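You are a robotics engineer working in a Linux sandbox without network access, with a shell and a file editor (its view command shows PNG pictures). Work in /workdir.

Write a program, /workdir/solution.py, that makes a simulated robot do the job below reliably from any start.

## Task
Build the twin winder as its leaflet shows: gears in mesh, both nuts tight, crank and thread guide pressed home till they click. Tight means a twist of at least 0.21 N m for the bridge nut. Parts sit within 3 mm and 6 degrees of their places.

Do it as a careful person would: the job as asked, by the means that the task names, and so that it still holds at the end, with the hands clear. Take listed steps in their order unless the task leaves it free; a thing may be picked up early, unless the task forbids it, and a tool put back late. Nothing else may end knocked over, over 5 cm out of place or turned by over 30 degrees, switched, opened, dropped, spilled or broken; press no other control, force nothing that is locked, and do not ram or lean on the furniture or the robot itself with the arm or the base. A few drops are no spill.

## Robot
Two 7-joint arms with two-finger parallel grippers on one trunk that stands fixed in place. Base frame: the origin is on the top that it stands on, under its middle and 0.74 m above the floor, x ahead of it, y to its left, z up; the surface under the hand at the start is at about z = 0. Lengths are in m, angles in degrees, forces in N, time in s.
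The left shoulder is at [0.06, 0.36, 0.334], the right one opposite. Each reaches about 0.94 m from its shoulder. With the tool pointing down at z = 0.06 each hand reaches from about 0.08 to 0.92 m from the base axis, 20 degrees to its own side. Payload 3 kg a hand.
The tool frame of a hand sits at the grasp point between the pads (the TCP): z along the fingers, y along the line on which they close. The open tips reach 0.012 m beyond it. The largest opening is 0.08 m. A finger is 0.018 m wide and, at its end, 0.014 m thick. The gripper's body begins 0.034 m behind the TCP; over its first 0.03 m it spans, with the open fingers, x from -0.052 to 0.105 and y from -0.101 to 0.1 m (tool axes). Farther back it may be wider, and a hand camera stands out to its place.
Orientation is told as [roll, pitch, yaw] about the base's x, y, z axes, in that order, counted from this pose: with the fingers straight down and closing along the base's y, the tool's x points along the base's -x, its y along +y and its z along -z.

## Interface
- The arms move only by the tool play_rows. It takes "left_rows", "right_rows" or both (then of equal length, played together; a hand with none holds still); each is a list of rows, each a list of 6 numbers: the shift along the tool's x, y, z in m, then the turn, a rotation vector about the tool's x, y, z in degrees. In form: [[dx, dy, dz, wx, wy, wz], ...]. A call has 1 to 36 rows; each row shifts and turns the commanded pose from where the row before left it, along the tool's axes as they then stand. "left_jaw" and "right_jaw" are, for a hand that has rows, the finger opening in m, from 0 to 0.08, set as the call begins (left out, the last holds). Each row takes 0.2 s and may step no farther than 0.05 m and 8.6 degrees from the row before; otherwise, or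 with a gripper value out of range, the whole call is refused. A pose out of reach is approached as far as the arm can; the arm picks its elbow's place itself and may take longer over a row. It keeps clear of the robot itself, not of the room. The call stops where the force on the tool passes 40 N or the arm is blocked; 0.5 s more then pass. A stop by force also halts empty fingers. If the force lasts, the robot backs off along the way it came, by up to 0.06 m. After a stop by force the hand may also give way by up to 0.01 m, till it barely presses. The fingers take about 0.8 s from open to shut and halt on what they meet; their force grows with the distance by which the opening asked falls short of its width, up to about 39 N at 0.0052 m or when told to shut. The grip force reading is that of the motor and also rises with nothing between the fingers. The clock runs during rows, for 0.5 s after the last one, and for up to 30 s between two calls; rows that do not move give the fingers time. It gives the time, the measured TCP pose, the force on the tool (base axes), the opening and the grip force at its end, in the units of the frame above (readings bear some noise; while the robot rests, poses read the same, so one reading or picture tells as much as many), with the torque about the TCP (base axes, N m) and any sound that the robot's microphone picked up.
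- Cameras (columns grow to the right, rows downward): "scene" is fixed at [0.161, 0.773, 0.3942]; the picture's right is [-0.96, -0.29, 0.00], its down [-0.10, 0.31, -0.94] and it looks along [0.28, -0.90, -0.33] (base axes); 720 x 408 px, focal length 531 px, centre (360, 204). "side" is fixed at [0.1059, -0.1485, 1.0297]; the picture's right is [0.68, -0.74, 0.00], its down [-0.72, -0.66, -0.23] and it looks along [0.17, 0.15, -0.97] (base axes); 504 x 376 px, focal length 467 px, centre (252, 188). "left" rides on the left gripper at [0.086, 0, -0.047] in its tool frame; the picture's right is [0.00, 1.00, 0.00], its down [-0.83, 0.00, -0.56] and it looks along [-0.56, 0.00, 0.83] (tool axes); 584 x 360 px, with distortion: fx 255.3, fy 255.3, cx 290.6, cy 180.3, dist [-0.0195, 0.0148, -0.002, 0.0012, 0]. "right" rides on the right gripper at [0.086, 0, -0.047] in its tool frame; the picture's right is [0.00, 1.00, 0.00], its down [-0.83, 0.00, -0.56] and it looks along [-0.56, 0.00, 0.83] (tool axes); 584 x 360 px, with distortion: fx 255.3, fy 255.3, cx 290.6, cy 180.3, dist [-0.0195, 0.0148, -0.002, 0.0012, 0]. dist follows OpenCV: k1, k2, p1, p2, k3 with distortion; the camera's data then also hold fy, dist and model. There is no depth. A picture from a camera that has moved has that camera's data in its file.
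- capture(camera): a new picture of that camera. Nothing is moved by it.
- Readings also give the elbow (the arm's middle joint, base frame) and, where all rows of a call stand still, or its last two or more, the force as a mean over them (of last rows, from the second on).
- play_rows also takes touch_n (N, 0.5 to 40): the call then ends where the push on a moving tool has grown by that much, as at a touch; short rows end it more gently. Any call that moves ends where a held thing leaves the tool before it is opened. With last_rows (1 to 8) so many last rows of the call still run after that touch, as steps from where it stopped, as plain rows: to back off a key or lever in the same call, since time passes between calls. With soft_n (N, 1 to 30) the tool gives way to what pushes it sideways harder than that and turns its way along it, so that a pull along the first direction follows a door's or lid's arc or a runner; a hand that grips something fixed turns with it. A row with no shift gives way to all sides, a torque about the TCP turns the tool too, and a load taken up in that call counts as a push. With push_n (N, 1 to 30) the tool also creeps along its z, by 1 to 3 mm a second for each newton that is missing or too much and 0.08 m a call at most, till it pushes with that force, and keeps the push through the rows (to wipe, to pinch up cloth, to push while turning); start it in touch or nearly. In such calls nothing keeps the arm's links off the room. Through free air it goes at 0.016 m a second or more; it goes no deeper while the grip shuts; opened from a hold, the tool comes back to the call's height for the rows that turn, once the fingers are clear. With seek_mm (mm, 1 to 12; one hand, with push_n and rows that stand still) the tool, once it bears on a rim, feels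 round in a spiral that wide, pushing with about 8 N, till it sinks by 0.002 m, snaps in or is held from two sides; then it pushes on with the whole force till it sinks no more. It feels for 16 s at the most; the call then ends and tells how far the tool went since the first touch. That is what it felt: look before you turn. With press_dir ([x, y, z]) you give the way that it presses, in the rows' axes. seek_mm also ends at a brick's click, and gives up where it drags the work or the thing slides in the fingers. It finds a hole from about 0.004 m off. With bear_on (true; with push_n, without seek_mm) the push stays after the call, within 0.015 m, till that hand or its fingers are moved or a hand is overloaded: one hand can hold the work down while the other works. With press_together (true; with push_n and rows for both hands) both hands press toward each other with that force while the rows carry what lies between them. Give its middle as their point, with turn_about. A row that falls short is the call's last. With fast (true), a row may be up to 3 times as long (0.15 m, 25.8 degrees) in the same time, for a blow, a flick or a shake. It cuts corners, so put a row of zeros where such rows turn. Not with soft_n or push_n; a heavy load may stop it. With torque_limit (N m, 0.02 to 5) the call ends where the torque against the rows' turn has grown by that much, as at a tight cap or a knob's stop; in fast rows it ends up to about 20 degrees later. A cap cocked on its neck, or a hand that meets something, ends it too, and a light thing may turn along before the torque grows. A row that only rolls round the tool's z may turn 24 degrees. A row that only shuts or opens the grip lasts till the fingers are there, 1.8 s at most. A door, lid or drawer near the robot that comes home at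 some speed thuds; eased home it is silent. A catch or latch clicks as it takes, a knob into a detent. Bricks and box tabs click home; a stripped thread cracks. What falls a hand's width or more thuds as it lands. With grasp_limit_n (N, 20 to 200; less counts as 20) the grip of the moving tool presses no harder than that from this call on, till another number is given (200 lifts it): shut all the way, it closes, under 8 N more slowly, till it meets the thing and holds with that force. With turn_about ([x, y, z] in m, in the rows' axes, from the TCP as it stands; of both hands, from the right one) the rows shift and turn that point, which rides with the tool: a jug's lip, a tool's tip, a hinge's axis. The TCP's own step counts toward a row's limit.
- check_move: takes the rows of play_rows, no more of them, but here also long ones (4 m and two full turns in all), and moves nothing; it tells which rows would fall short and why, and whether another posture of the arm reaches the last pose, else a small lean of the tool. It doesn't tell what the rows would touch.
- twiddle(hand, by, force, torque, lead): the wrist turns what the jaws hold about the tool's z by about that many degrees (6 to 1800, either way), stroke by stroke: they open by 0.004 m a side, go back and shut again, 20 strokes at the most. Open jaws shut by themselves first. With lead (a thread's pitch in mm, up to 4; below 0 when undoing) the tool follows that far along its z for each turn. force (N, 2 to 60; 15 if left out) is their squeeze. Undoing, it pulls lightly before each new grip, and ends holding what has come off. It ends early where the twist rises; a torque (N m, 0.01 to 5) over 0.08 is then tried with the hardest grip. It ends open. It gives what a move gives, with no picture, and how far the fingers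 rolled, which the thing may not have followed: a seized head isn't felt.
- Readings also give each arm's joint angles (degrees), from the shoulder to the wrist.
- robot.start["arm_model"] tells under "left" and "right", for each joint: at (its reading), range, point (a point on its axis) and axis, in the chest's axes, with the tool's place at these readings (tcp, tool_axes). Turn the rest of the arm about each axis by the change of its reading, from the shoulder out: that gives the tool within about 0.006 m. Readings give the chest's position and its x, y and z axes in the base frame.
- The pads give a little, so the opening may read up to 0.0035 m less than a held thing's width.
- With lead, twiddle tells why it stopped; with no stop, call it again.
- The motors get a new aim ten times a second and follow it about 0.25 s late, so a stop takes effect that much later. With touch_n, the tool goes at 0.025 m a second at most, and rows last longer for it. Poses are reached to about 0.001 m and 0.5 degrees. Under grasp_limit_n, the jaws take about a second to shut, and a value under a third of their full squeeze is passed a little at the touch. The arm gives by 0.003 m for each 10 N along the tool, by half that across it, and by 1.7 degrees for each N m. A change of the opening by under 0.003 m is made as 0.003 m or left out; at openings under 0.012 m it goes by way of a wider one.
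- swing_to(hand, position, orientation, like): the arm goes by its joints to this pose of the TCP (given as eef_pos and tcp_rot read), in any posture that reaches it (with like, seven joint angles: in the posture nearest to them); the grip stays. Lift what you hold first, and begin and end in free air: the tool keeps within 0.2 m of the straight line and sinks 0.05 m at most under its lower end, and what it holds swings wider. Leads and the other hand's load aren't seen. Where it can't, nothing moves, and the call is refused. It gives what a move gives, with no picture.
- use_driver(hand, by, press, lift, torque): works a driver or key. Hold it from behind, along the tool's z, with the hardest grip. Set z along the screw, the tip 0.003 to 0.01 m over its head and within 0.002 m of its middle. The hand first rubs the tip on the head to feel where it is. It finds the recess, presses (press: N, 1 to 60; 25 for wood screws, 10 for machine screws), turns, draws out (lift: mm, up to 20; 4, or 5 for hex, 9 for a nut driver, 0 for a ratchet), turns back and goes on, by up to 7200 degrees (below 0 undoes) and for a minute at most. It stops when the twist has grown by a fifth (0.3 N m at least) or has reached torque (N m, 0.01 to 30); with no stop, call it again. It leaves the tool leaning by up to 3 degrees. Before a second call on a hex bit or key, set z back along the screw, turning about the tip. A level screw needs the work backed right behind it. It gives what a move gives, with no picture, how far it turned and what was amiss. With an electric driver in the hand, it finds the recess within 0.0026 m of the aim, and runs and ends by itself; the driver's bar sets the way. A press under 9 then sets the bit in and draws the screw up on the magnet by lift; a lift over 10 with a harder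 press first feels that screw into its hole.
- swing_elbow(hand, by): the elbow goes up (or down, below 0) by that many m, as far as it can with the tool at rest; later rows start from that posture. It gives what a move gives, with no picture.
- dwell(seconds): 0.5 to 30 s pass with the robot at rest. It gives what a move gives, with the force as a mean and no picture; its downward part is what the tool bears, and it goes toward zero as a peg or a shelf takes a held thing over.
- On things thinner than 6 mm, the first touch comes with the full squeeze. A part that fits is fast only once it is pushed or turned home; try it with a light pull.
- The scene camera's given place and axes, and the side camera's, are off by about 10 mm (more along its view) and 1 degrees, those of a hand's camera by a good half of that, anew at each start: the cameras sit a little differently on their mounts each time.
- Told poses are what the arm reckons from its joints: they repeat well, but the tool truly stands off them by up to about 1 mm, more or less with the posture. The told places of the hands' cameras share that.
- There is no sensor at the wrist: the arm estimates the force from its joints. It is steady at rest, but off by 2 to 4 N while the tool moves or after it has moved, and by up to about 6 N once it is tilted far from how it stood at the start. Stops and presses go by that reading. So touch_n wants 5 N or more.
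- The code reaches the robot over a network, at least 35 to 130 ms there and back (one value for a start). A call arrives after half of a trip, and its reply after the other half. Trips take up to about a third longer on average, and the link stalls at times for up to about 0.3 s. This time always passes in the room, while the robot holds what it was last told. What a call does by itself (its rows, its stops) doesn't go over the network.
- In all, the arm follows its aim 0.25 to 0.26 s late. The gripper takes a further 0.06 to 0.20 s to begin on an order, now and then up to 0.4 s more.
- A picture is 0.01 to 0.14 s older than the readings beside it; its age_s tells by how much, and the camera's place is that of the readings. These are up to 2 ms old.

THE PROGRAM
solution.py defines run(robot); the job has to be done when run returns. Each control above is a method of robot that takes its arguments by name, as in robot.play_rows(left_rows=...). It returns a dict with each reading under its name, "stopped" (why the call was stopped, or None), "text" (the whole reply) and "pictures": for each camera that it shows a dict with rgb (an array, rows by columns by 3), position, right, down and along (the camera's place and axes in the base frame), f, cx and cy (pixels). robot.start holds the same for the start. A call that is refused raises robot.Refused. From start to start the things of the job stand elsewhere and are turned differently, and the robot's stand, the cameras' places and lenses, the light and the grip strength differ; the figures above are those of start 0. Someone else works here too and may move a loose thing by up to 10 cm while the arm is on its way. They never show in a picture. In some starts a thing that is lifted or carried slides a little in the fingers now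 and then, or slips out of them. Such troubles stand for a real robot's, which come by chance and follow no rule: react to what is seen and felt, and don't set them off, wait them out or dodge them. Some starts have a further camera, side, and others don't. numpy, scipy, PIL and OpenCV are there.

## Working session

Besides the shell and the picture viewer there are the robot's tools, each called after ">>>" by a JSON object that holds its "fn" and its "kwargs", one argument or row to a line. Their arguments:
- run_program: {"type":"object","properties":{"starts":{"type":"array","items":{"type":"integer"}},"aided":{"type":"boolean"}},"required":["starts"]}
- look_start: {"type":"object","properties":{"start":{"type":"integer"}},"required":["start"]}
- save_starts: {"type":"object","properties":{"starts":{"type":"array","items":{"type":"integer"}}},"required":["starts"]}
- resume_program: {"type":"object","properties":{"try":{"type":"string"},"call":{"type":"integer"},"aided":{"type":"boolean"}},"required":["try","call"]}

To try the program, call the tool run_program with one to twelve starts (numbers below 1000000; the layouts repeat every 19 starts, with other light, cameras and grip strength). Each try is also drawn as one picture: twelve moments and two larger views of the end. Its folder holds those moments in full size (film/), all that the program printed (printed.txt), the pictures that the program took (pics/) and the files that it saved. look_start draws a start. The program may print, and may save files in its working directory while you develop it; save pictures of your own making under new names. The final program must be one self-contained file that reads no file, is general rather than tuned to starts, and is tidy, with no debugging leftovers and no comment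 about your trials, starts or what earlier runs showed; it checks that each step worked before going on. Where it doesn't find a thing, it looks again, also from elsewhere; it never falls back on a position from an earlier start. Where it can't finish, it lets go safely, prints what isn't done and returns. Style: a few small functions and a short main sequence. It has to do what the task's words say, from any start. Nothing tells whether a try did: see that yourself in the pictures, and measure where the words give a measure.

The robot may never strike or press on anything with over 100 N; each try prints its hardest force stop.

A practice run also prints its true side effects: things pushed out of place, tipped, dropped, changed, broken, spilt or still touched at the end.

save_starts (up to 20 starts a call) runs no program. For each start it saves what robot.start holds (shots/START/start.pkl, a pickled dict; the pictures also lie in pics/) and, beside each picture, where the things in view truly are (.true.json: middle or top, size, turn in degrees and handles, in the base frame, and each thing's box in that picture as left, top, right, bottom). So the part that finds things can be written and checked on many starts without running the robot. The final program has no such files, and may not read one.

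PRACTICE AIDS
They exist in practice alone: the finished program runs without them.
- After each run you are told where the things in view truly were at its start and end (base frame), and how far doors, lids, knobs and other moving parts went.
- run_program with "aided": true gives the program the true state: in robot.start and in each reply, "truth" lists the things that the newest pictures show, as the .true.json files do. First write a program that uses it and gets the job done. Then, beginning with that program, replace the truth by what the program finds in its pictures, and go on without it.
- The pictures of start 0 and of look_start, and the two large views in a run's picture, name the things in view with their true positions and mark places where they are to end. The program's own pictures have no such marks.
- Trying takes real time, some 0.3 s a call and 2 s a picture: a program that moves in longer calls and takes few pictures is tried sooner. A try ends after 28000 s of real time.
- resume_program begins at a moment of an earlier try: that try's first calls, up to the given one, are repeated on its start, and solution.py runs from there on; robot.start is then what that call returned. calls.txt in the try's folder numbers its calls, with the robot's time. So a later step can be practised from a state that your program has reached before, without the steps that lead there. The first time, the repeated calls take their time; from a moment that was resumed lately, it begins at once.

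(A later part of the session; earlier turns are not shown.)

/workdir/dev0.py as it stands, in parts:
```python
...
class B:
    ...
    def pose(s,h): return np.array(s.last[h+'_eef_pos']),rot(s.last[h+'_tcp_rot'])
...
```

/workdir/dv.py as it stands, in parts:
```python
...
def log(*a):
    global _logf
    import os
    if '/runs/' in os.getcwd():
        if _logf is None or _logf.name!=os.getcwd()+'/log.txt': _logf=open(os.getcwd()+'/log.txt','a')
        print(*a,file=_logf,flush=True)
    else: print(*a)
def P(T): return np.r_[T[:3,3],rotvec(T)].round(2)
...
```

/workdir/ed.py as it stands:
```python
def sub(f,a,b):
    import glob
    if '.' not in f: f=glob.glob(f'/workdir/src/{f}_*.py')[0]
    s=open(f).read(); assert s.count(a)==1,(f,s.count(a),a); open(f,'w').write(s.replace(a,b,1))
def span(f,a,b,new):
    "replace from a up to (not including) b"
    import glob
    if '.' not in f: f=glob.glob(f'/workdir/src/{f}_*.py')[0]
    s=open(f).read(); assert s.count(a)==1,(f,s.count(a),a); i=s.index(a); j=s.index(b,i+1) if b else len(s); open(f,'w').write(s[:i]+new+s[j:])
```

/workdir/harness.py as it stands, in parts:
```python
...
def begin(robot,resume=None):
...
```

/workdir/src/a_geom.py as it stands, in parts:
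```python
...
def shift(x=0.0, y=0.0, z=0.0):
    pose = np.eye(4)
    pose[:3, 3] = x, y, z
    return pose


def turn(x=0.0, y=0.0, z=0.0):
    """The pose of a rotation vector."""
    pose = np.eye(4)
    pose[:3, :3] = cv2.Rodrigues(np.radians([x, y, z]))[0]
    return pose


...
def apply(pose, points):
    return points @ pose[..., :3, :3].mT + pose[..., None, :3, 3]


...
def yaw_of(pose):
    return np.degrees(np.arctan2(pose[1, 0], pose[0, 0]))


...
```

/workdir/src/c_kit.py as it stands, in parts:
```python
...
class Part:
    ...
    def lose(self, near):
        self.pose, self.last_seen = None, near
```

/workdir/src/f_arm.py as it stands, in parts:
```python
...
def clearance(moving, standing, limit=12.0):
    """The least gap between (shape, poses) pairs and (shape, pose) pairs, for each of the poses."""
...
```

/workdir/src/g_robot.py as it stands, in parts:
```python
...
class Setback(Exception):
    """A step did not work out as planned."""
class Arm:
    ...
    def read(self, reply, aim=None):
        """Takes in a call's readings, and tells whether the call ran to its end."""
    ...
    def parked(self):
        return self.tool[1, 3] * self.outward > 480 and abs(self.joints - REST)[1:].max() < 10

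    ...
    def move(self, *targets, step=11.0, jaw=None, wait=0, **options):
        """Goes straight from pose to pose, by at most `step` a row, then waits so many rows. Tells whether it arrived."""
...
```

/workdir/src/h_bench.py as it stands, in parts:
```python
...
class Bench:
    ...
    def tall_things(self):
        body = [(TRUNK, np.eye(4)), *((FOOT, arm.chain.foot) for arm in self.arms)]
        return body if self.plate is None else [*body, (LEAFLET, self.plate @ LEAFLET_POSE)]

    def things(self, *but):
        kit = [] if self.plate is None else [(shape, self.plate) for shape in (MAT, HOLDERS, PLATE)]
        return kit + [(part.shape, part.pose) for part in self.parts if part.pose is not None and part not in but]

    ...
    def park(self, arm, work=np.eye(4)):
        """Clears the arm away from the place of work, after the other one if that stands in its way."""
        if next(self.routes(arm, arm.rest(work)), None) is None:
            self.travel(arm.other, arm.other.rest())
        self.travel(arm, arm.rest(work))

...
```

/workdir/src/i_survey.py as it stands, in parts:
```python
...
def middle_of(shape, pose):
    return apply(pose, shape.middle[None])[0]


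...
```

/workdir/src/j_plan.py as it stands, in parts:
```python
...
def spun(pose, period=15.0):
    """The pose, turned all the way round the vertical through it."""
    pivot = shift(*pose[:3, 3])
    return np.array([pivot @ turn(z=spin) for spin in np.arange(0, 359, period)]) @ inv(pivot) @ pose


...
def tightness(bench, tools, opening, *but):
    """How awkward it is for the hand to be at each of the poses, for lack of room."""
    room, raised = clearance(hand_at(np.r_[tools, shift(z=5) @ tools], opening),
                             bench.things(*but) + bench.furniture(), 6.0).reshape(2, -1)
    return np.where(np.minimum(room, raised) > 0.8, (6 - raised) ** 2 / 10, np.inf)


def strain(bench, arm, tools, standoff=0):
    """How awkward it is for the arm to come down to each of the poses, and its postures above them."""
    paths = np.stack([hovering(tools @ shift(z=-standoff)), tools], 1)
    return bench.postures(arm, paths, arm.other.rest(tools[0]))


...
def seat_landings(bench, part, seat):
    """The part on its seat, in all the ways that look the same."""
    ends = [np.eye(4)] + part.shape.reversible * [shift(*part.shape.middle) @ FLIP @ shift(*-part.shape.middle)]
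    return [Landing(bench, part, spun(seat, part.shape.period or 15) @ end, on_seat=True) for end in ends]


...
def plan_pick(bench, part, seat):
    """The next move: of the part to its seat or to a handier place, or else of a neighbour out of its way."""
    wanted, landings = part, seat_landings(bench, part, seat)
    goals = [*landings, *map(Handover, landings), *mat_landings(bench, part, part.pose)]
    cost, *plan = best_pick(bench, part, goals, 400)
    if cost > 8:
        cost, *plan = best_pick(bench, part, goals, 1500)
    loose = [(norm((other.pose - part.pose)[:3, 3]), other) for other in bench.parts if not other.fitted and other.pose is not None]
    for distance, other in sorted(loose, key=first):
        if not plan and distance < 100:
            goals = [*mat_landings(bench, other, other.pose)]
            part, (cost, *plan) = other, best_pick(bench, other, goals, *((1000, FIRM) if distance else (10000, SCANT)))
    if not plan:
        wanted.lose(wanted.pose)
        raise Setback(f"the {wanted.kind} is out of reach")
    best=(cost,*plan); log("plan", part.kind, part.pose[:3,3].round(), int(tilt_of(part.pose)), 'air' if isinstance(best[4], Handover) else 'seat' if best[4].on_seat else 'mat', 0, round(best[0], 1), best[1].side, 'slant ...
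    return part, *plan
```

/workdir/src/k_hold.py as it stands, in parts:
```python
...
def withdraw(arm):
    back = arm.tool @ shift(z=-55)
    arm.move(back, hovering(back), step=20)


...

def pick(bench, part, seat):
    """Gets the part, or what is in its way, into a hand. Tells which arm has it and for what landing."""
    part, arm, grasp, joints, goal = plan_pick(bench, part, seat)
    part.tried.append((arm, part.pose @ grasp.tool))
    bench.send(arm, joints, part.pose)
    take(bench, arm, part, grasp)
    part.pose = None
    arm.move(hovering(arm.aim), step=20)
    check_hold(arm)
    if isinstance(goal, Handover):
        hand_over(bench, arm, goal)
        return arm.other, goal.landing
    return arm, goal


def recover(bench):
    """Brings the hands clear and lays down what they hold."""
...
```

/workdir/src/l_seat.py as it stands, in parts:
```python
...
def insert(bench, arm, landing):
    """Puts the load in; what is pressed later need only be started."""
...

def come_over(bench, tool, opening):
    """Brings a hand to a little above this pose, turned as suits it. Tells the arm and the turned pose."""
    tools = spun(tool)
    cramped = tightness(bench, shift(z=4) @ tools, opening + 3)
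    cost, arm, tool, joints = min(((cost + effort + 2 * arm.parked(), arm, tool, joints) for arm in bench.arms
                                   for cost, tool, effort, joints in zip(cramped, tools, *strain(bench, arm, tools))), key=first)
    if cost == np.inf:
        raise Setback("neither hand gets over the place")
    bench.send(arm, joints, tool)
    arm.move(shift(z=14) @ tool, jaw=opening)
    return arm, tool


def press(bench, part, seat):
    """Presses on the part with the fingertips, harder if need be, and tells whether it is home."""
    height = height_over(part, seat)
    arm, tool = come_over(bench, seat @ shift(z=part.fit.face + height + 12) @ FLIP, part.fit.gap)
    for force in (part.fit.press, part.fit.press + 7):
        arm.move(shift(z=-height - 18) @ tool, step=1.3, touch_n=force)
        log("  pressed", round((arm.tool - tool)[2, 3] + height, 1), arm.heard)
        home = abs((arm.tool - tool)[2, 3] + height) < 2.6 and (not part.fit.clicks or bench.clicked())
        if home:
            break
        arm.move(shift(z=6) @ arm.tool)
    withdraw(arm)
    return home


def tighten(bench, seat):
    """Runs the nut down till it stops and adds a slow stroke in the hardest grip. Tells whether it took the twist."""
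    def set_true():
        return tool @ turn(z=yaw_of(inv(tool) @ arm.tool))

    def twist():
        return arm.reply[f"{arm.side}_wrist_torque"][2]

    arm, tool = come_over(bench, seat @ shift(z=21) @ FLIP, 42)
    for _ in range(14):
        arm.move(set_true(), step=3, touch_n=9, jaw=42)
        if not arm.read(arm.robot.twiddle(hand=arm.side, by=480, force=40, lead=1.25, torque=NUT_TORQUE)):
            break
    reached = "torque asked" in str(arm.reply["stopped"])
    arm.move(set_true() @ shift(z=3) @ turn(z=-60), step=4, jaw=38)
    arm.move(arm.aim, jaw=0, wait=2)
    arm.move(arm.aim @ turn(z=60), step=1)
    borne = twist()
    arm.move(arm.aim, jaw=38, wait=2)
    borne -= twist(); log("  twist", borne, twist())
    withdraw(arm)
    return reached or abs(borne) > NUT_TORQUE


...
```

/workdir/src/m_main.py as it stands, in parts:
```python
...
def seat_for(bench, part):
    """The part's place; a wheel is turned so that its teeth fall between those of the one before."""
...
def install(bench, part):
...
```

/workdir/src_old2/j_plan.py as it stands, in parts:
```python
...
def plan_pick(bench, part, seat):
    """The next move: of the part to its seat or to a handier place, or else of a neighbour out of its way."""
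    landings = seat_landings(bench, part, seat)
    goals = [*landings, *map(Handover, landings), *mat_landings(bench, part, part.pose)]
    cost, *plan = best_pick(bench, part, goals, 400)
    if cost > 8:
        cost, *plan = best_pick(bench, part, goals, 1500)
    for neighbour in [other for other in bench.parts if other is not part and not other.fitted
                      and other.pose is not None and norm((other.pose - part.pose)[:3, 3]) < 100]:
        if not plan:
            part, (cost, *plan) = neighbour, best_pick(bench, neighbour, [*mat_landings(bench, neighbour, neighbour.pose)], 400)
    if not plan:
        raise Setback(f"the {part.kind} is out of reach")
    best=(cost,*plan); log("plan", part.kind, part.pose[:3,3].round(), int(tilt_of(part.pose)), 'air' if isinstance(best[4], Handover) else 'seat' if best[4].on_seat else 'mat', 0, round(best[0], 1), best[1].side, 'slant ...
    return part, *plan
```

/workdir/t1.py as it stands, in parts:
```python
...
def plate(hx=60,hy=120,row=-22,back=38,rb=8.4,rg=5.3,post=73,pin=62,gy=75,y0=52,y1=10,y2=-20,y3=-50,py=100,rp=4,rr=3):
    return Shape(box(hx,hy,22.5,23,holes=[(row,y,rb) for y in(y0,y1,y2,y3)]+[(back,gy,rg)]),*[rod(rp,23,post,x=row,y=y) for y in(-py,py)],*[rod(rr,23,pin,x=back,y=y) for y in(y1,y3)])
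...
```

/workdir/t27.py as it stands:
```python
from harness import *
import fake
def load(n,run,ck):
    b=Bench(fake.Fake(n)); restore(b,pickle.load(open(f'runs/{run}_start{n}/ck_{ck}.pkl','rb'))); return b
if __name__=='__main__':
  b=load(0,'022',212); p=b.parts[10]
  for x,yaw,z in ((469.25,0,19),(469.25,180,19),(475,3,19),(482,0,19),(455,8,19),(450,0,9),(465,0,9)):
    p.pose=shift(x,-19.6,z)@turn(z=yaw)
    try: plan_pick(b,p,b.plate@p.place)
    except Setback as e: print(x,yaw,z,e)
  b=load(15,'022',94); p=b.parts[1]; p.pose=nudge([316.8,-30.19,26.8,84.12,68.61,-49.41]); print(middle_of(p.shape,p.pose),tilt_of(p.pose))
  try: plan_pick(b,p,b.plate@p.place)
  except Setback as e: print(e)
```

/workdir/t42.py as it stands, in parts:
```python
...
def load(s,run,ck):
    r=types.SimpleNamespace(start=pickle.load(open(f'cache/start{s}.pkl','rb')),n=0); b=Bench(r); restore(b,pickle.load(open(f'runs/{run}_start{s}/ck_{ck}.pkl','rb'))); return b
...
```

```bash
cd /workdir && cat > /tmp/e3.py <<'EOF'
from ed import *
s=open('src/l_seat.py').read()
i=s.index('def come_over('); j=s.index('def press(')
open('src/l_seat.py','w').write(s[:i]+s[j:])
sub('l','come_over(bench, seat @ shift(z=part.fit.face + height + 12) @ FLIP, part.fit.gap)','come_over(bench, spun(seat @ shift(z=part.fit.face + height + 12) @ FLIP), part.fit.gap)')
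sub('l','come_over(bench, seat @ shift(z=21) @ FLIP, 42)','come_over(bench, spun(seat @ shift(z=21) @ FLIP), 42)')
sub('j','''    if not plan:
        wanted.lose(wanted.pose)
        raise Setback(f"the {wanted.kind} is out of reach")
    best=(cost,*plan); log(''','''    best=(cost,*plan); plan and log(''')
sub('j','    wanted, landings = part, seat_landings(bench, part, seat)','    landings = seat_landings(bench, part, seat)')
sub('j','    return part, *plan','    return (part, *plan) if plan else None')
sub('k','''def pick(bench, part, seat):
    """Gets the part, or what is in its way, into a hand. Tells which arm has it and for what landing."""
    part, arm, grasp, joints, goal = plan_pick(bench, part, seat)
''','''def come_over(bench, tools, opening):
    """Brings a hand to a little above the handiest of these poses. Tells the arm and that pose."""
    cramped = tightness(bench, shift(z=4) @ tools, opening + 3)
    cost, arm, tool, joints = min(((cost + effort + 2 * arm.parked(), arm, tool, joints) for arm in bench.arms
                                   for cost, tool, effort, joints in zip(cramped, tools, *strain(bench, arm, tools))),
                                  key=first)
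    if cost == np.inf:
        raise Setback("neither hand gets over the place")
    bench.send(arm, joints, tool)
    arm.move(shift(z=14) @ tool, jaw=opening)
    return arm, tool


def shove(bench, part):
    """Slides a part that no hand gets round a little way, to where there is more room."""
    middle, points = middle_of(part.shape, part.pose), apply(part.pose, part.shape.rims[:, :3])
    ways = spun(shift(*middle[:2], points[:, 2].min() + 15) @ turn(z=yaw_of(bench.plate)), 90)
    ends = [(part.shape, ways @ shift(16, 0, 4) @ inv(ways) @ part.pose)]
    room = clearance(ends, bench.tall_things(), 80.0) + 20 * clearance(ends, bench.things(part), 2.0)
    for way in ways[np.argsort(-room)[:3]]:
        behind = way @ shift(apply(inv(way), points)[:, 0].min() - 13)
        tools = np.vstack([behind @ turn(y=lean) @ spun(FLIP, 180) for lean in (0, 12, 24)])
        with contextlib.suppress(Setback):
            arm, tool = come_over(bench, tools, part.shape.size / 2)
            arm.move(tool, shift(*20 * way[:3, 0]) @ tool, step=3, touch_n=9)
            withdraw(arm)
            break
    part.lose(part.pose)


def pick(bench, part, seat):
    """Gets the part, or what is in its way, into a hand. Tells which arm has it and for what landing."""
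    plan = plan_pick(bench, part, seat)
    if plan is None:
        shove(bench, part)
        raise Setback(f"no hand gets round the {part.kind}")
    part, arm, grasp, joints, goal = plan
''')
EOF
PYTHONPATH=. python3 /tmp/e3.py; cat smoke.py | head -30; cat > t49.py <<'EOF'
from t42 import *
import dv
b=load(35,'034',297); bar=b.parts[10]
for x in (133,140,150):
    bar.pose=b.plate@shift(x,0,19.5)@turn(z=.6)
    t=time.time(); p=plan_pick(b,bar,seat_for(b,bar)); print(x,p is not None,round(time.time()-t))
    class Done(Exception): pass
    def send(arm,j,tool): print('  shove',arm.side,j.round(),P(inv(b.plate)@tool@FLIP)); raise Done
    b.send=send
    try: shove(b,bar); print('  no shove')
    except Done: pass
EOF
export OMP_NUM_THREADS=1 OPENBLAS_NUM_THREADS=1; python3 t49.py
```

```text
"kinematic dry run: catches crashes and planning dead ends"
from t27 import *
import dv,sys,traceback
class F(fake.Fake):
    n=0
    def play_rows(s,touch_n=None,push_n=None,press_dir=None,**k):
        h='left' if 'left_rows' in k else 'right'; arm=[a for a in s.b.arms if a.side==h][0]
        q=np.array([s.r[h+'_joint angles']],float); T=s.C[h].tools(q)[0]; stop=None
        for r in k[h+'_rows']:
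            assert norm(r[:3])<=.05 and norm(r[3:])<=8.6
            T=T@nudge([*np.multiply(r[:3],1000),*r[3:]]); q,ok=s.C[h].solve(T[None],q,4)
        if touch_n and touch_n!=9: T=shift(z=4 if touch_n==6 else 5 if touch_n==5 else 18)@T; q,ok=s.C[h].solve(T[None],q,5); stop='touch'
        r=s.set(h,q[0]); r['stopped']=stop; r['heard']='snap'
        if h+'_jaw' in k:
            r[h+'_finger_gap']=k[h+'_jaw']
            f=sys._getframe(2)
            if f.f_code.co_name=='take' and not k[h+'_jaw']: r[h+'_finger_gap']=f.f_locals['grasp'].width/1000
        return r
    def swing_to(s,**k): r=super().swing_to(**k); r['stopped']=None; s.n+=1; return r
    def twiddle(s,**k): return {**s.r,'stopped':'torque asked'}
def quiet(f):
    def g(*a):
        with contextlib.redirect_stdout(None): return f(*a)
    return g
dv.fit=lambda shape,views,model,spread,reaches,screens=(),start=0.:(model(np.zeros(len(spread)),views[0]),np.zeros(len(spread)))[1]
dv.likeness=lambda *a:.8
dv.best_shift=lambda shape,pose,*a:pose
dv.shot=dv.keep=dv.checkpoint=lambda *a:None
dv.log=lambda *a:print(*a) if a[0] in('NOWAY',) or a[0]=='plan' and (a[4]!='seat' or a[6]>9) else None
_sd=dv.set_down
133 False 16
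  shove left [ 55.  16.  -7. 126. -14.  32.  61.] [163.18   0.    34.5    0.   -12.    -0.  ]
140 False 16
  shove left [ 55.  16.  -7. 125. -14.  32.  60.] [170.18   0.    34.5    0.   -12.    -0.  ]
150 False 16
  no shove
```

```bash
cd /workdir && sed -i "s/r\['stopped'\]=stop; r\['heard'\]='snap'/r['stopped']=stop; r['heard']='snap'; r[h+'_wrist_torque']=[0,0,0]/" smoke.py && export OMP_NUM_THREADS=1 OPENBLAS_NUM_THREADS=1 && timeout 500 python3 smoke.py 3 2>&1 | tail -12 | cut -c1-200
cat > solution.py <<'EOF'
import sys
sys.path.insert(0,'/workdir')
from harness import *
def run(robot):
    bench=begin(robot,('034_start35',297)); bench.robot.n=325
    for a in bench.arms: a.read(bench.robot.start)
    bar=bench.parts[10]; bar.lose(bar.pose)
    try:
        for part in bench.parts[:14]:
            if not part.fitted: install(bench, part)
        print("The winder is built.")
    except (Setback, robot.Refused) as trouble:
        print(f"Stopped: {trouble}.")
    with contextlib.suppress(Setback, robot.Refused):
        recover(bench)
        for arm in bench.arms: bench.park(arm)
EOF
```

```text
## 3
plan guide [ 485. -293.   15.] 83 air 0 3.8 left slant 1 82 at [-6.  0. 18.] 24 [ 48  53  16  60 -16  67 -96]
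plan green reel [ 276. -441.   16.] 88 air 0 6.1 right slant 46 135 at [-2. -0.  8.] 45 [-31 -14 -14 162  26  71  23]
plan crank [ 403. -363.   21.] 98 air 0 7.9 right slant 8 89 at [31.  9. 13.] 41 [  1 -13   5 158  -4  42 -95]
90 swings
```

>>> {"fn": "resume_program", "kwargs": {
  "try": "034_start35",
  "call": 325
}}

```text
start 35: the program ran to its end; ended at 821 s after 96 calls; force stops 0; side effects: none; picture: runs/035_start35/film.png
truly, at the start (base frame, m): brass bush middle [0.205, 0.062, 0.018], turned 127.0 degrees; brass bush middle [0.328, 0.096, 0.018], turned -95.0 degrees; brass bush middle [0.438, 0.104, 0.018], turned 124.0 degrees; brass bush middle [0.37, 0.094, 0.018], turned 167.0 degrees; big gear middle [0.144, 0.233, 0.049], turned 134.0 degrees; spindle gear middle [0.198, -0.066, 0.042], turned 54.0 degrees; idler gear middle [0.107, 0.023, 0.025], turned -171.0 degrees; spindle gear middle [0.423, 0.182, 0.042], turned -116.0 degrees; bridge bar middle [0.415, -0.07, 0.023], turned -90.0 degrees; spacer tube middle [0.142, -0.246, 0.025], turned 20.0 degrees; red thread bobbin middle [0.245, -0.3, 0.016], turned -90.0 degrees; red thread reel middle [0.282, -0.427, 0.033], turned 58.0 degrees; spacer tube middle [0.286, -0.227, 0.025], turned 138.0 degrees; green thread bobbin middle [0.192, -0.194, 0.016], turned -118.0 degrees; green thread reel middle [0.222, -0.462, 0.015], turned 2.0 degrees; bridge nut middle [0.334, -0.234, 0.016], turned -143.0 degrees
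truly, at the end (base frame, m): brass bush middle [0.268, -0.119, 0.024], turned -63.0 degrees; brass bush middle [0.268, -0.06, 0.024], turned -72.0 degrees; brass bush middle [0.268, -0.09, 0.024], turned 63.0 degrees; brass bush middle [0.268, -0.018, 0.024], turned 152.0 degrees; big gear middle [0.267, -0.017, 0.059], turned -132.0 degrees; spindle gear middle [0.268, -0.119, 0.052], turned 89.0 degrees; idler gear middle [0.268, -0.09, 0.044], turned 140.0 degrees; spindle gear middle [0.268, -0.06, 0.052], turned -120.0 degrees; bridge bar middle [0.269, -0.07, 0.061], turned -90.0 degrees; spacer tube middle [0.268, 0.031, 0.041], turned -9.0 degrees; red thread bobbin middle [0.245, -0.3, 0.016], turned -90.0 degrees; red thread reel middle [0.282, -0.427, 0.033], turned 58.0 degrees; spacer tube middle [0.268, -0.169, 0.041], turned 139.0 degrees; green thread bobbin middle [0.192, -0.194, 0.016], turned -118.0 degrees; green thread reel middle [0.222, -0.462, 0.015], turned 2.0 degrees; bridge nut middle [0.332, -0.25, 0.016], turned -35.0 degrees
Setback: no hand gets round the bar.
Setback: the nut has slipped.
Stopped: 0 is not a number from 1 to 30.
```

```bash
cd /workdir && PYTHONPATH=. python3 -c "
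from ed import *
sub('l','if push <= way.push and deep','if 0 < push <= way.push and deep')"; grep -v -E "capture|swing" runs/035_start35/log.txt | cut -c1-170 | head -14
```

```text
on mate 0.2 [-0.09  0.03  6.6 ] 5
found bar [423.37 -69.99  19.57   0.02  -0.01   0.65] 0.8075215400829587
    #339 t670.1 w743 play_ l {'left_jaw': 0.0576} [453.2 -69.3  48.5] F [-0.1, 2.0, 0.5] gap 57.6 
    #340 t673.3 w750 play_ l {'touch_n': 9} [437.1 -68.7  35.4] F [-1.0, -0.5, -0.3] gap 57.6 STOP 12: touch
    #341 t675.7 w753 play_ l  [425.  -69.5 173.8] F [-0.6, 0.3, 0.9] gap 57.6 
SETBACK no hand gets round the bar
on mate 0.22 [0.58 0.55 4.01] 4
found bar [412.64 -70.27  19.12  -0.     0.     0.74] 0.8138619731562873
plan bar [413. -70.  19.] 0 seat 0 5.4 left slant 12 12 at [ -1. -20.  13.] 46 [ 62  13  -8 128 -16  31 -21]
    #356 t706.4 w783 play_ l {'left_jaw': 0.046} [404.3 -89.9  68.6] F [-0.3, -0.5, 1.3] gap 45.6 
  locate 0.81 [-0.39 -0.2   0.03] [-0.02 -0.    0.07]
    #358 t709.1 w785 play_ l {'touch_n': 9} [412.4 -90.   31. ] F [-0.1, 0.7, 1.1] gap 45.6 
    #359 t710.5 w790 play_ l {'left_jaw': 0.0} [412.4 -90.   31.1] F [-0.5, 0.2, 1.3] gap 32.4 
    #360 t712.7 w793 play_ l  [412.3 -89.8 174.2] F [-0.3, -0.2, -0.4] gap 32.4 
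```

>>> {"fn": "resume_program", "kwargs": {
  "try": "034_start35",
  "call": 325
}}

```text
start 35: the program ran to its end; ended at 1255 s after 152 calls; force stops 0; side effects: none; picture: runs/036_start35/film.png
truly, at the start (base frame, m): brass bush middle [0.205, 0.062, 0.018], turned 127.0 degrees; brass bush middle [0.328, 0.096, 0.018], turned -95.0 degrees; brass bush middle [0.438, 0.104, 0.018], turned 124.0 degrees; brass bush middle [0.37, 0.094, 0.018], turned 167.0 degrees; big gear middle [0.144, 0.233, 0.049], turned 134.0 degrees; spindle gear middle [0.198, -0.066, 0.042], turned 54.0 degrees; idler gear middle [0.107, 0.023, 0.025], turned -171.0 degrees; spindle gear middle [0.423, 0.182, 0.042], turned -116.0 degrees; bridge bar middle [0.415, -0.07, 0.023], turned -90.0 degrees; spacer tube middle [0.142, -0.246, 0.025], turned 20.0 degrees; red thread bobbin middle [0.245, -0.3, 0.016], turned -90.0 degrees; red thread reel middle [0.282, -0.427, 0.033], turned 58.0 degrees; spacer tube middle [0.286, -0.227, 0.025], turned 138.0 degrees; green thread bobbin middle [0.192, -0.194, 0.016], turned -118.0 degrees; green thread reel middle [0.222, -0.462, 0.015], turned 2.0 degrees; bridge nut middle [0.334, -0.234, 0.016], turned -143.0 degrees
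truly, at the end (base frame, m): big gear middle [0.267, -0.017, 0.059], turned -132.0 degrees; spindle gear middle [0.267, -0.119, 0.052], turned 89.0 degrees; idler gear middle [0.268, -0.09, 0.044], turned 139.0 degrees; spindle gear middle [0.268, -0.059, 0.052], turned -120.0 degrees; bridge bar middle [0.268, -0.07, 0.061], turned -90.0 degrees; spacer tube middle [0.268, 0.031, 0.041], turned -9.0 degrees; red thread bobbin middle [0.245, -0.3, 0.016], turned -90.0 degrees; red thread reel middle [0.282, -0.427, 0.033], turned 58.0 degrees; spacer tube middle [0.267, -0.169, 0.041], turned 139.0 degrees; green thread bobbin middle [0.192, -0.194, 0.016], turned -118.0 degrees; green thread reel middle [0.222, -0.462, 0.015], turned 2.0 degrees; bridge nut middle [0.267, 0.031, 0.072], turned 141.0 degrees; bridge nut middle [0.267, -0.169, 0.072], turned -174.0 degrees; crank middle [0.453, -0.341, 0.014], turned -26.0 degrees; thread guide middle [0.327, 0.006, 0.042], turned -45.0 degrees; green shorts middle [0.323, 0.473, 0.029], its own corners (two of the hem, then the upper outer ends) [[0.275, 0.482, 0.001], [0.281, 0.37, 0.001], [0.396, 0.351, 0.005], [0.421, 0.489, 0.003]], the middle of its top edge [0.347, 0.392, 0.001], 19% lying open
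Setback: no hand gets round the bar.
The winder is built.
```

```bash
cd /workdir && grep -E "twist |pressed|height|hand |SETBACK|CHECK|^plan" runs/036_start35/log.txt | cut -c1-150 | tail -28; ./mk /tmp/x.py; awk 'length>120{print FILENAME": "FNR": "$0}' src/*.py | grep -v "log(" | cut -c1-190
```

```text
SETBACK no hand gets round the bar
plan bar [410. -70.  19.] 0 seat 0 5.1 left slant 12 12 at [ -1. -20.  13.] 46 [ 62  13  -8 129 -16  31 -21]
  hand [ 0.5   1.11 -0.01 -0.02 -0.17 -0.27] 0.78
  height 0.5
== CHECKPOINT 368 bar
plan nut [ 334. -234.    9.] 0 seat 0 1.1 left slant 0 0 at [-0.  0. 16.] 43 [ 65  28   0 102   0  48  -5]
  hand [-0.72  0.7  -0.   -0.   -0.48 -0.01] 0.7
  height 7.3
    #394 t930.7 w712 twidd l {'by': 480, 'force': 40, 'lead': 1.25, 'torque': 0.26} [267.5  30.2  85.5] F [-0.4, 2.2, 0.9] gap 44.2 fingers rolled: 22
  twist 0.09 0.09
  pressed 0.6 
== CHECKPOINT 403 nut
plan nut [ 402. -253.    9.] 0 seat 0 1.0 left slant 0 0 at [-0.  0. 16.] 43 [60 36  0 89  0 54  9]
  hand [-0.88  0.59 -0.01 -0.01 -0.59 -0.01] 0.71
  height 7.6
    #429 t1151.8 w1287 twidd l {'by': 480, 'force': 40, 'lead': 1.25, 'torque': 0.26} [ 268.  -169.3   84.6] F [0.0, -0.4, 2.0] gap 44.4 fingers rolle
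  twist 0.049999999999999996 0.01
  pressed 0.8 
== CHECKPOINT 438 nut
plan guide [ 461. -407.   14.] 81 air 0 3.9 right slant 1 82 at [-6. -0. 18.] 24 [ -10  -10    4  157    1   34 -176]
  hand [-1.31  0.49 -0.01 -0.   -1.08  0.12] 0.6
  hand [ 0.42 -0.32  0.01  0.03 -0.04 -0.  ] 0.43
  height 3.1
  height 2.6
  pressed 1.8 snap
== CHECKPOINT 475 guide
1647 lines; over 120 columns: 25
src/c_kit.py: 55:          *((f"{kind} gear", shift(GEAR_ROW, y, 19)) for kind, y in zip(("spindle", "idler", "spindle", "big"), GEAR_YS)),
src/f_arm.py: 31:             small, large, ways = (shape, other, inv(pose) @ poses) if shape.size < other.size else (other, shape, inverses @ pose)
src/f_arm.py: 32:             near = np.flatnonzero((least > -3) & (large.distance(apply(ways, small.middle[None]))[:, 0] < small.size + limit))
src/f_arm.py: 59:                  *((4, wrist + k * forearm + out * outward, 50) for k, out in ((0.45, 35), (0.22, 75), (0, 80), (0, 0))),
src/f_arm.py: 103:                              *([0, lean, a, 155, b, 55, 0] for a in (-70, 70) for lean, b in ((45, -1.2 * a), (-45, 1.2 * a)))], float)
src/f_arm.py: 121:         """Postures on the way between two, so close together that the tool goes nearly straight from one to the next."""
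src/f_arm.py: 124:         return np.linspace(start, end, 2 + int(max(norm(bulge, axis=1).max() / 140, -bulge[:, 2].min() / 35) ** 0.5))[1:]
src/f_arm.py: 127:         """The least gap: of the links to the furniture, of wrist and hand to the upper arm, of the elbow to the middle."""
src/g_robot.py: 59:         """Goes straight from pose to pose, by at most `step` a row, then waits so many rows. Tells whether it arrived."""
src/g_robot.py: 83:                                           orientation=angles.tolist(), like=joints.tolist()), self.told_error @ tools[-1])
src/h_bench.py: 61:         standing = [*self.furniture(), (TABLE, shift(z=80)), *self.things(arm.load), *hand_at(arm.other.tool, arm.other.gap)]
src/i_survey.py: 35:     return np.median(np.vstack([sample(view.log, view.project(points)[None])[0][view.shows(points)] for view in views]), 0)
src/i_survey.py: 45:     views = [bench.look(arm, bench.plate[:3, 3], distance, bearing * arm.outward, slant) for bearing, distance, slant in looks]
src/i_survey.py: 47:     patches = [view.blurred(np.dstack(3 * [blue_patch(view)]).astype(np.float32)) for view in views if view.pose[2, 2] > -0.92]
src/i_survey.py: 131:             pose = best_shift(shape.toothless, pose, close if shape.toothless is shape else map(View.blurred, close), offsets, known)
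src/i_survey.py: 132:             found += [shake_down(shape, start, close, known, 1 + 7 * any(tilts)) for start in (pose, *upturned(shape, pose, cloud))]
src/j_plan.py: 25:          **{f"{colour} reel": [(0, 0, 38, 31, ROUND), (0, 0, 10, 31, ROUND), (0, 0, 24, 48, ENDS)] for colour in COLOURS},
src/j_plan.py: 26:          **{f"{colour} bobbin": [(0, 0, 11, 25, ROUND), (0, 0, 2, 25, ROUND), (0, 0, 6.5, 13, ENDS)] for colour in COLOURS}}
src/j_plan.py: 84:     grips = np.vstack([shift(*point + rise * up) @ turns @ shift(aside) @ turn(x=skew) for rise, aside, skew in offsets])
src/j_plan.py: 127:         room = clearance([(self.part.shape, shift(z=4) @ self.poses)], [] if self.on_seat else self.bench.things(self.part))
src/j_plan.py: 203:         spots = apply(bench.plate, np.array([(x, side * y, 22) for x in range(-110, 100, 15) for y in range(0, 320, 15)]))
src/j_plan.py: 241:     loose = [(norm((other.pose - part.pose)[:3, 3]), other) for other in bench.parts if not other.fitted and other.pose is not None]
src/k_hold.py: 35:     if clearance(hand_at(tool[None], grasp.opening), bench.things(part) + hand_at(arm.other.tool, arm.other.gap))[0] < -1.5:
src/k_hold.py: 61:     """Learns how the part sits in the fingers. One view tells its height poorly, so small changes of that are ignored."""
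src/k_hold.py: 175:             upright, as_held = (min(mat_landings(bench, arm.load, pose), key=lambda landing: landing.cost(arm, arm.grasp))
```

```bash
cd /workdir && grep -E "twidd|^TR" runs/031_start33/log.txt | sed -E 's/\[[^]]*\] F \[[^]]*\]//' | cut -c1-200 | head -14; grep -E "twidd|^TR|torque_limit" runs/032_start33/log.txt | sed -E 's/\[[^]]*\] F \[[^]]*\]//' | cut -c1-260 | head -5; grep -E "twidd|SETBACK|pressed" runs/026_start19/log.txt | sed -E 's/\[[^]]*\] F \[[^]]*\]//' | cut -c1-200 | tail -22 | head -17
```

```text
    #84 t332.4 w133 twidd l {'by': 480, 'force': 22, 'lead': 1.25, 'torque': 0.05}  gap 44.7 fingers rolled: 183.0 | strokes: 7 | stopped: the twist at the wrist rose to the torque asked for -35.7
TR (-108.0, -90.0, 0.072)
    #87 t341.3 w158 twidd l {'by': 60, 'force': 22, 'lead': 1.25, 'torque': 0.1}  gap 44.7 fingers rolled: 60.0 | strokes: 1 -91.0
TR (-169.0, -90.0, 0.072)
    #90 t355.1 w194 twidd l {'by': 60, 'force': 22, 'lead': 1.25, 'torque': 0.15}  gap 44.7 fingers rolled: 11.0 | strokes: 2 | stopped: the twist at the wrist rose to the torque asked for -105.8
TR (176.0, -90.0, 0.072)
    #93 t368.2 w228 twidd l {'by': 60, 'force': 22, 'lead': 1.25, 'torque': 0.21}  gap 44.7 fingers rolled: 2.0 | strokes: 2 | stopped: the twist at the wrist rose to the torque asked for -108.5
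TR (173.0, -90.0, 0.072)
    #96 t382.2 w265 twidd l {'by': 60, 'force': 22, 'lead': 1.25, 'torque': 0.26}  gap 44.7 fingers rolled: 2.0 | strokes: 2 | stopped: the twist at the wrist rose to the torque asked for -111.7
TR (170.0, -90.0, 0.072)
    #99 t391.7 w292 twidd l {'by': 60, 'force': 22, 'lead': 1.25, 'torque': 0.32}  gap 44.7 fingers rolled: 60.0 | strokes: 1 -160.8
TR (170.0, -90.0, 0.072)
    #102 t408.6 w334 twidd l {'by': 60, 'force': 22, 'lead': 1.25, 'torque': 0.32}  gap 44.7 fingers rolled: 60.0 | strokes: 2 -158.8
TR (169.0, -90.0, 0.072)
    #84 t316.8 w105 twidd l {'by': 480, 'force': 40, 'lead': 1.25, 'torque': 0.26}  gap 44.1 fingers rolled: 245.0 | strokes: 4 | stopped: the twist at the wrist rose to the torque asked for -61.5
TR (166.0, -90.0, 0.072) [  5.5   7.   38.1 159.3 -14.4  15.7 -61.5]
    #88 t321.2 w116 play_ l {'torque_limit': 0.3}  gap 28.1 STOP 2: the torque grew by the amount asked
TR 21 8 0.3 True 1.5 -0.04 (163.0, -90.0, 0.072)
    #90 t322.4 w121 play_ l {'torque_limit': 0.4}  gap 28.1 STOP 2: the torque grew by the amount asked
    #323 t674.0 w1436 twidd l {'by': 480, 'force': 22, 'lead': 1.25, 'torque': 0.32}  gap 44.6 fingers rolled: 480.0 | strokes: 4 -197.9
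    #325 t714.0 w1588 twidd l {'by': 480, 'force': 22, 'lead': 1.25, 'torque': 0.32}  gap 44.6 fingers rolled: 480.0 | strokes: 4 -143.1
    #327 t753.7 w1741 twidd l {'by': 480, 'force': 22, 'lead': 1.25, 'torque': 0.32}  gap 44.6 fingers rolled: 480.0 | strokes: 4 -88.0
    #329 t799.4 w1926 twidd l {'by': 480, 'force': 22, 'lead': 1.25, 'torque': 0.32}  gap 44.2 fingers rolled: 480.0 | strokes: 6 -53.6
    #331 t850.6 w2119 twidd l {'by': 480, 'force': 22, 'lead': 1.25, 'torque': 0.32}  gap 45.4 fingers rolled: 354.0 | strokes: 6 | stopped: the twist at the wrist rose to the torque asked for -45.2
  pressed 0.7 
    #354 t920.3 w2307 twidd l {'by': 480, 'force': 22, 'lead': 1.25, 'torque': 0.32}  gap 45.6 fingers rolled: 480.0 | strokes: 4 -83.6
    #356 t952.5 w2418 twidd l {'by': 480, 'force': 22, 'lead': 1.25, 'torque': 0.32}  gap 45.4 fingers rolled: 480.0 | strokes: 4 -188.6
    #358 t993.1 w2555 twidd l {'by': 480, 'force': 22, 'lead': 1.25, 'torque': 0.32}  gap 45.4 fingers rolled: 480.0 | strokes: 4 -132.9
    #360 t1034.0 w2686 twidd l {'by': 480, 'force': 22, 'lead': 1.25, 'torque': 0.32}  gap 45.4 fingers rolled: 480.0 | strokes: 4 -79.6
    #362 t1074.0 w2819 twidd l {'by': 480, 'force': 22, 'lead': 1.25, 'torque': 0.32}  gap 45.4 fingers rolled: 322.0 | strokes: 5 | stopped: the twist at the wrist rose to the torque asked for -53.1
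    #422 t1184.2 w3331 twidd l {'by': 480, 'force': 22, 'lead': 1.25, 'torque': 0.32}  gap 44.4 fingers rolled: 480.0 | strokes: 4 -81.5
    #424 t1229.2 w3503 twidd l {'by': 480, 'force': 22, 'lead': 1.25, 'torque': 0.32}  gap 44.4 fingers rolled: 480.0 | strokes: 5 -190.3
    #426 t1276.1 w3667 twidd l {'by': 480, 'force': 22, 'lead': 1.25, 'torque': 0.32}  gap 44.4 fingers rolled: 480.0 | strokes: 4 -134.8
    #428 t1311.8 w3797 twidd l {'by': 480, 'force': 22, 'lead': 1.25, 'torque': 0.32}  gap 43.7 fingers rolled: 156.0 | strokes: 4 | stopped: the twist at the wrist rose to the torque asked for -59.9
  pressed 0.5 
  pressed 0.4 snap
```

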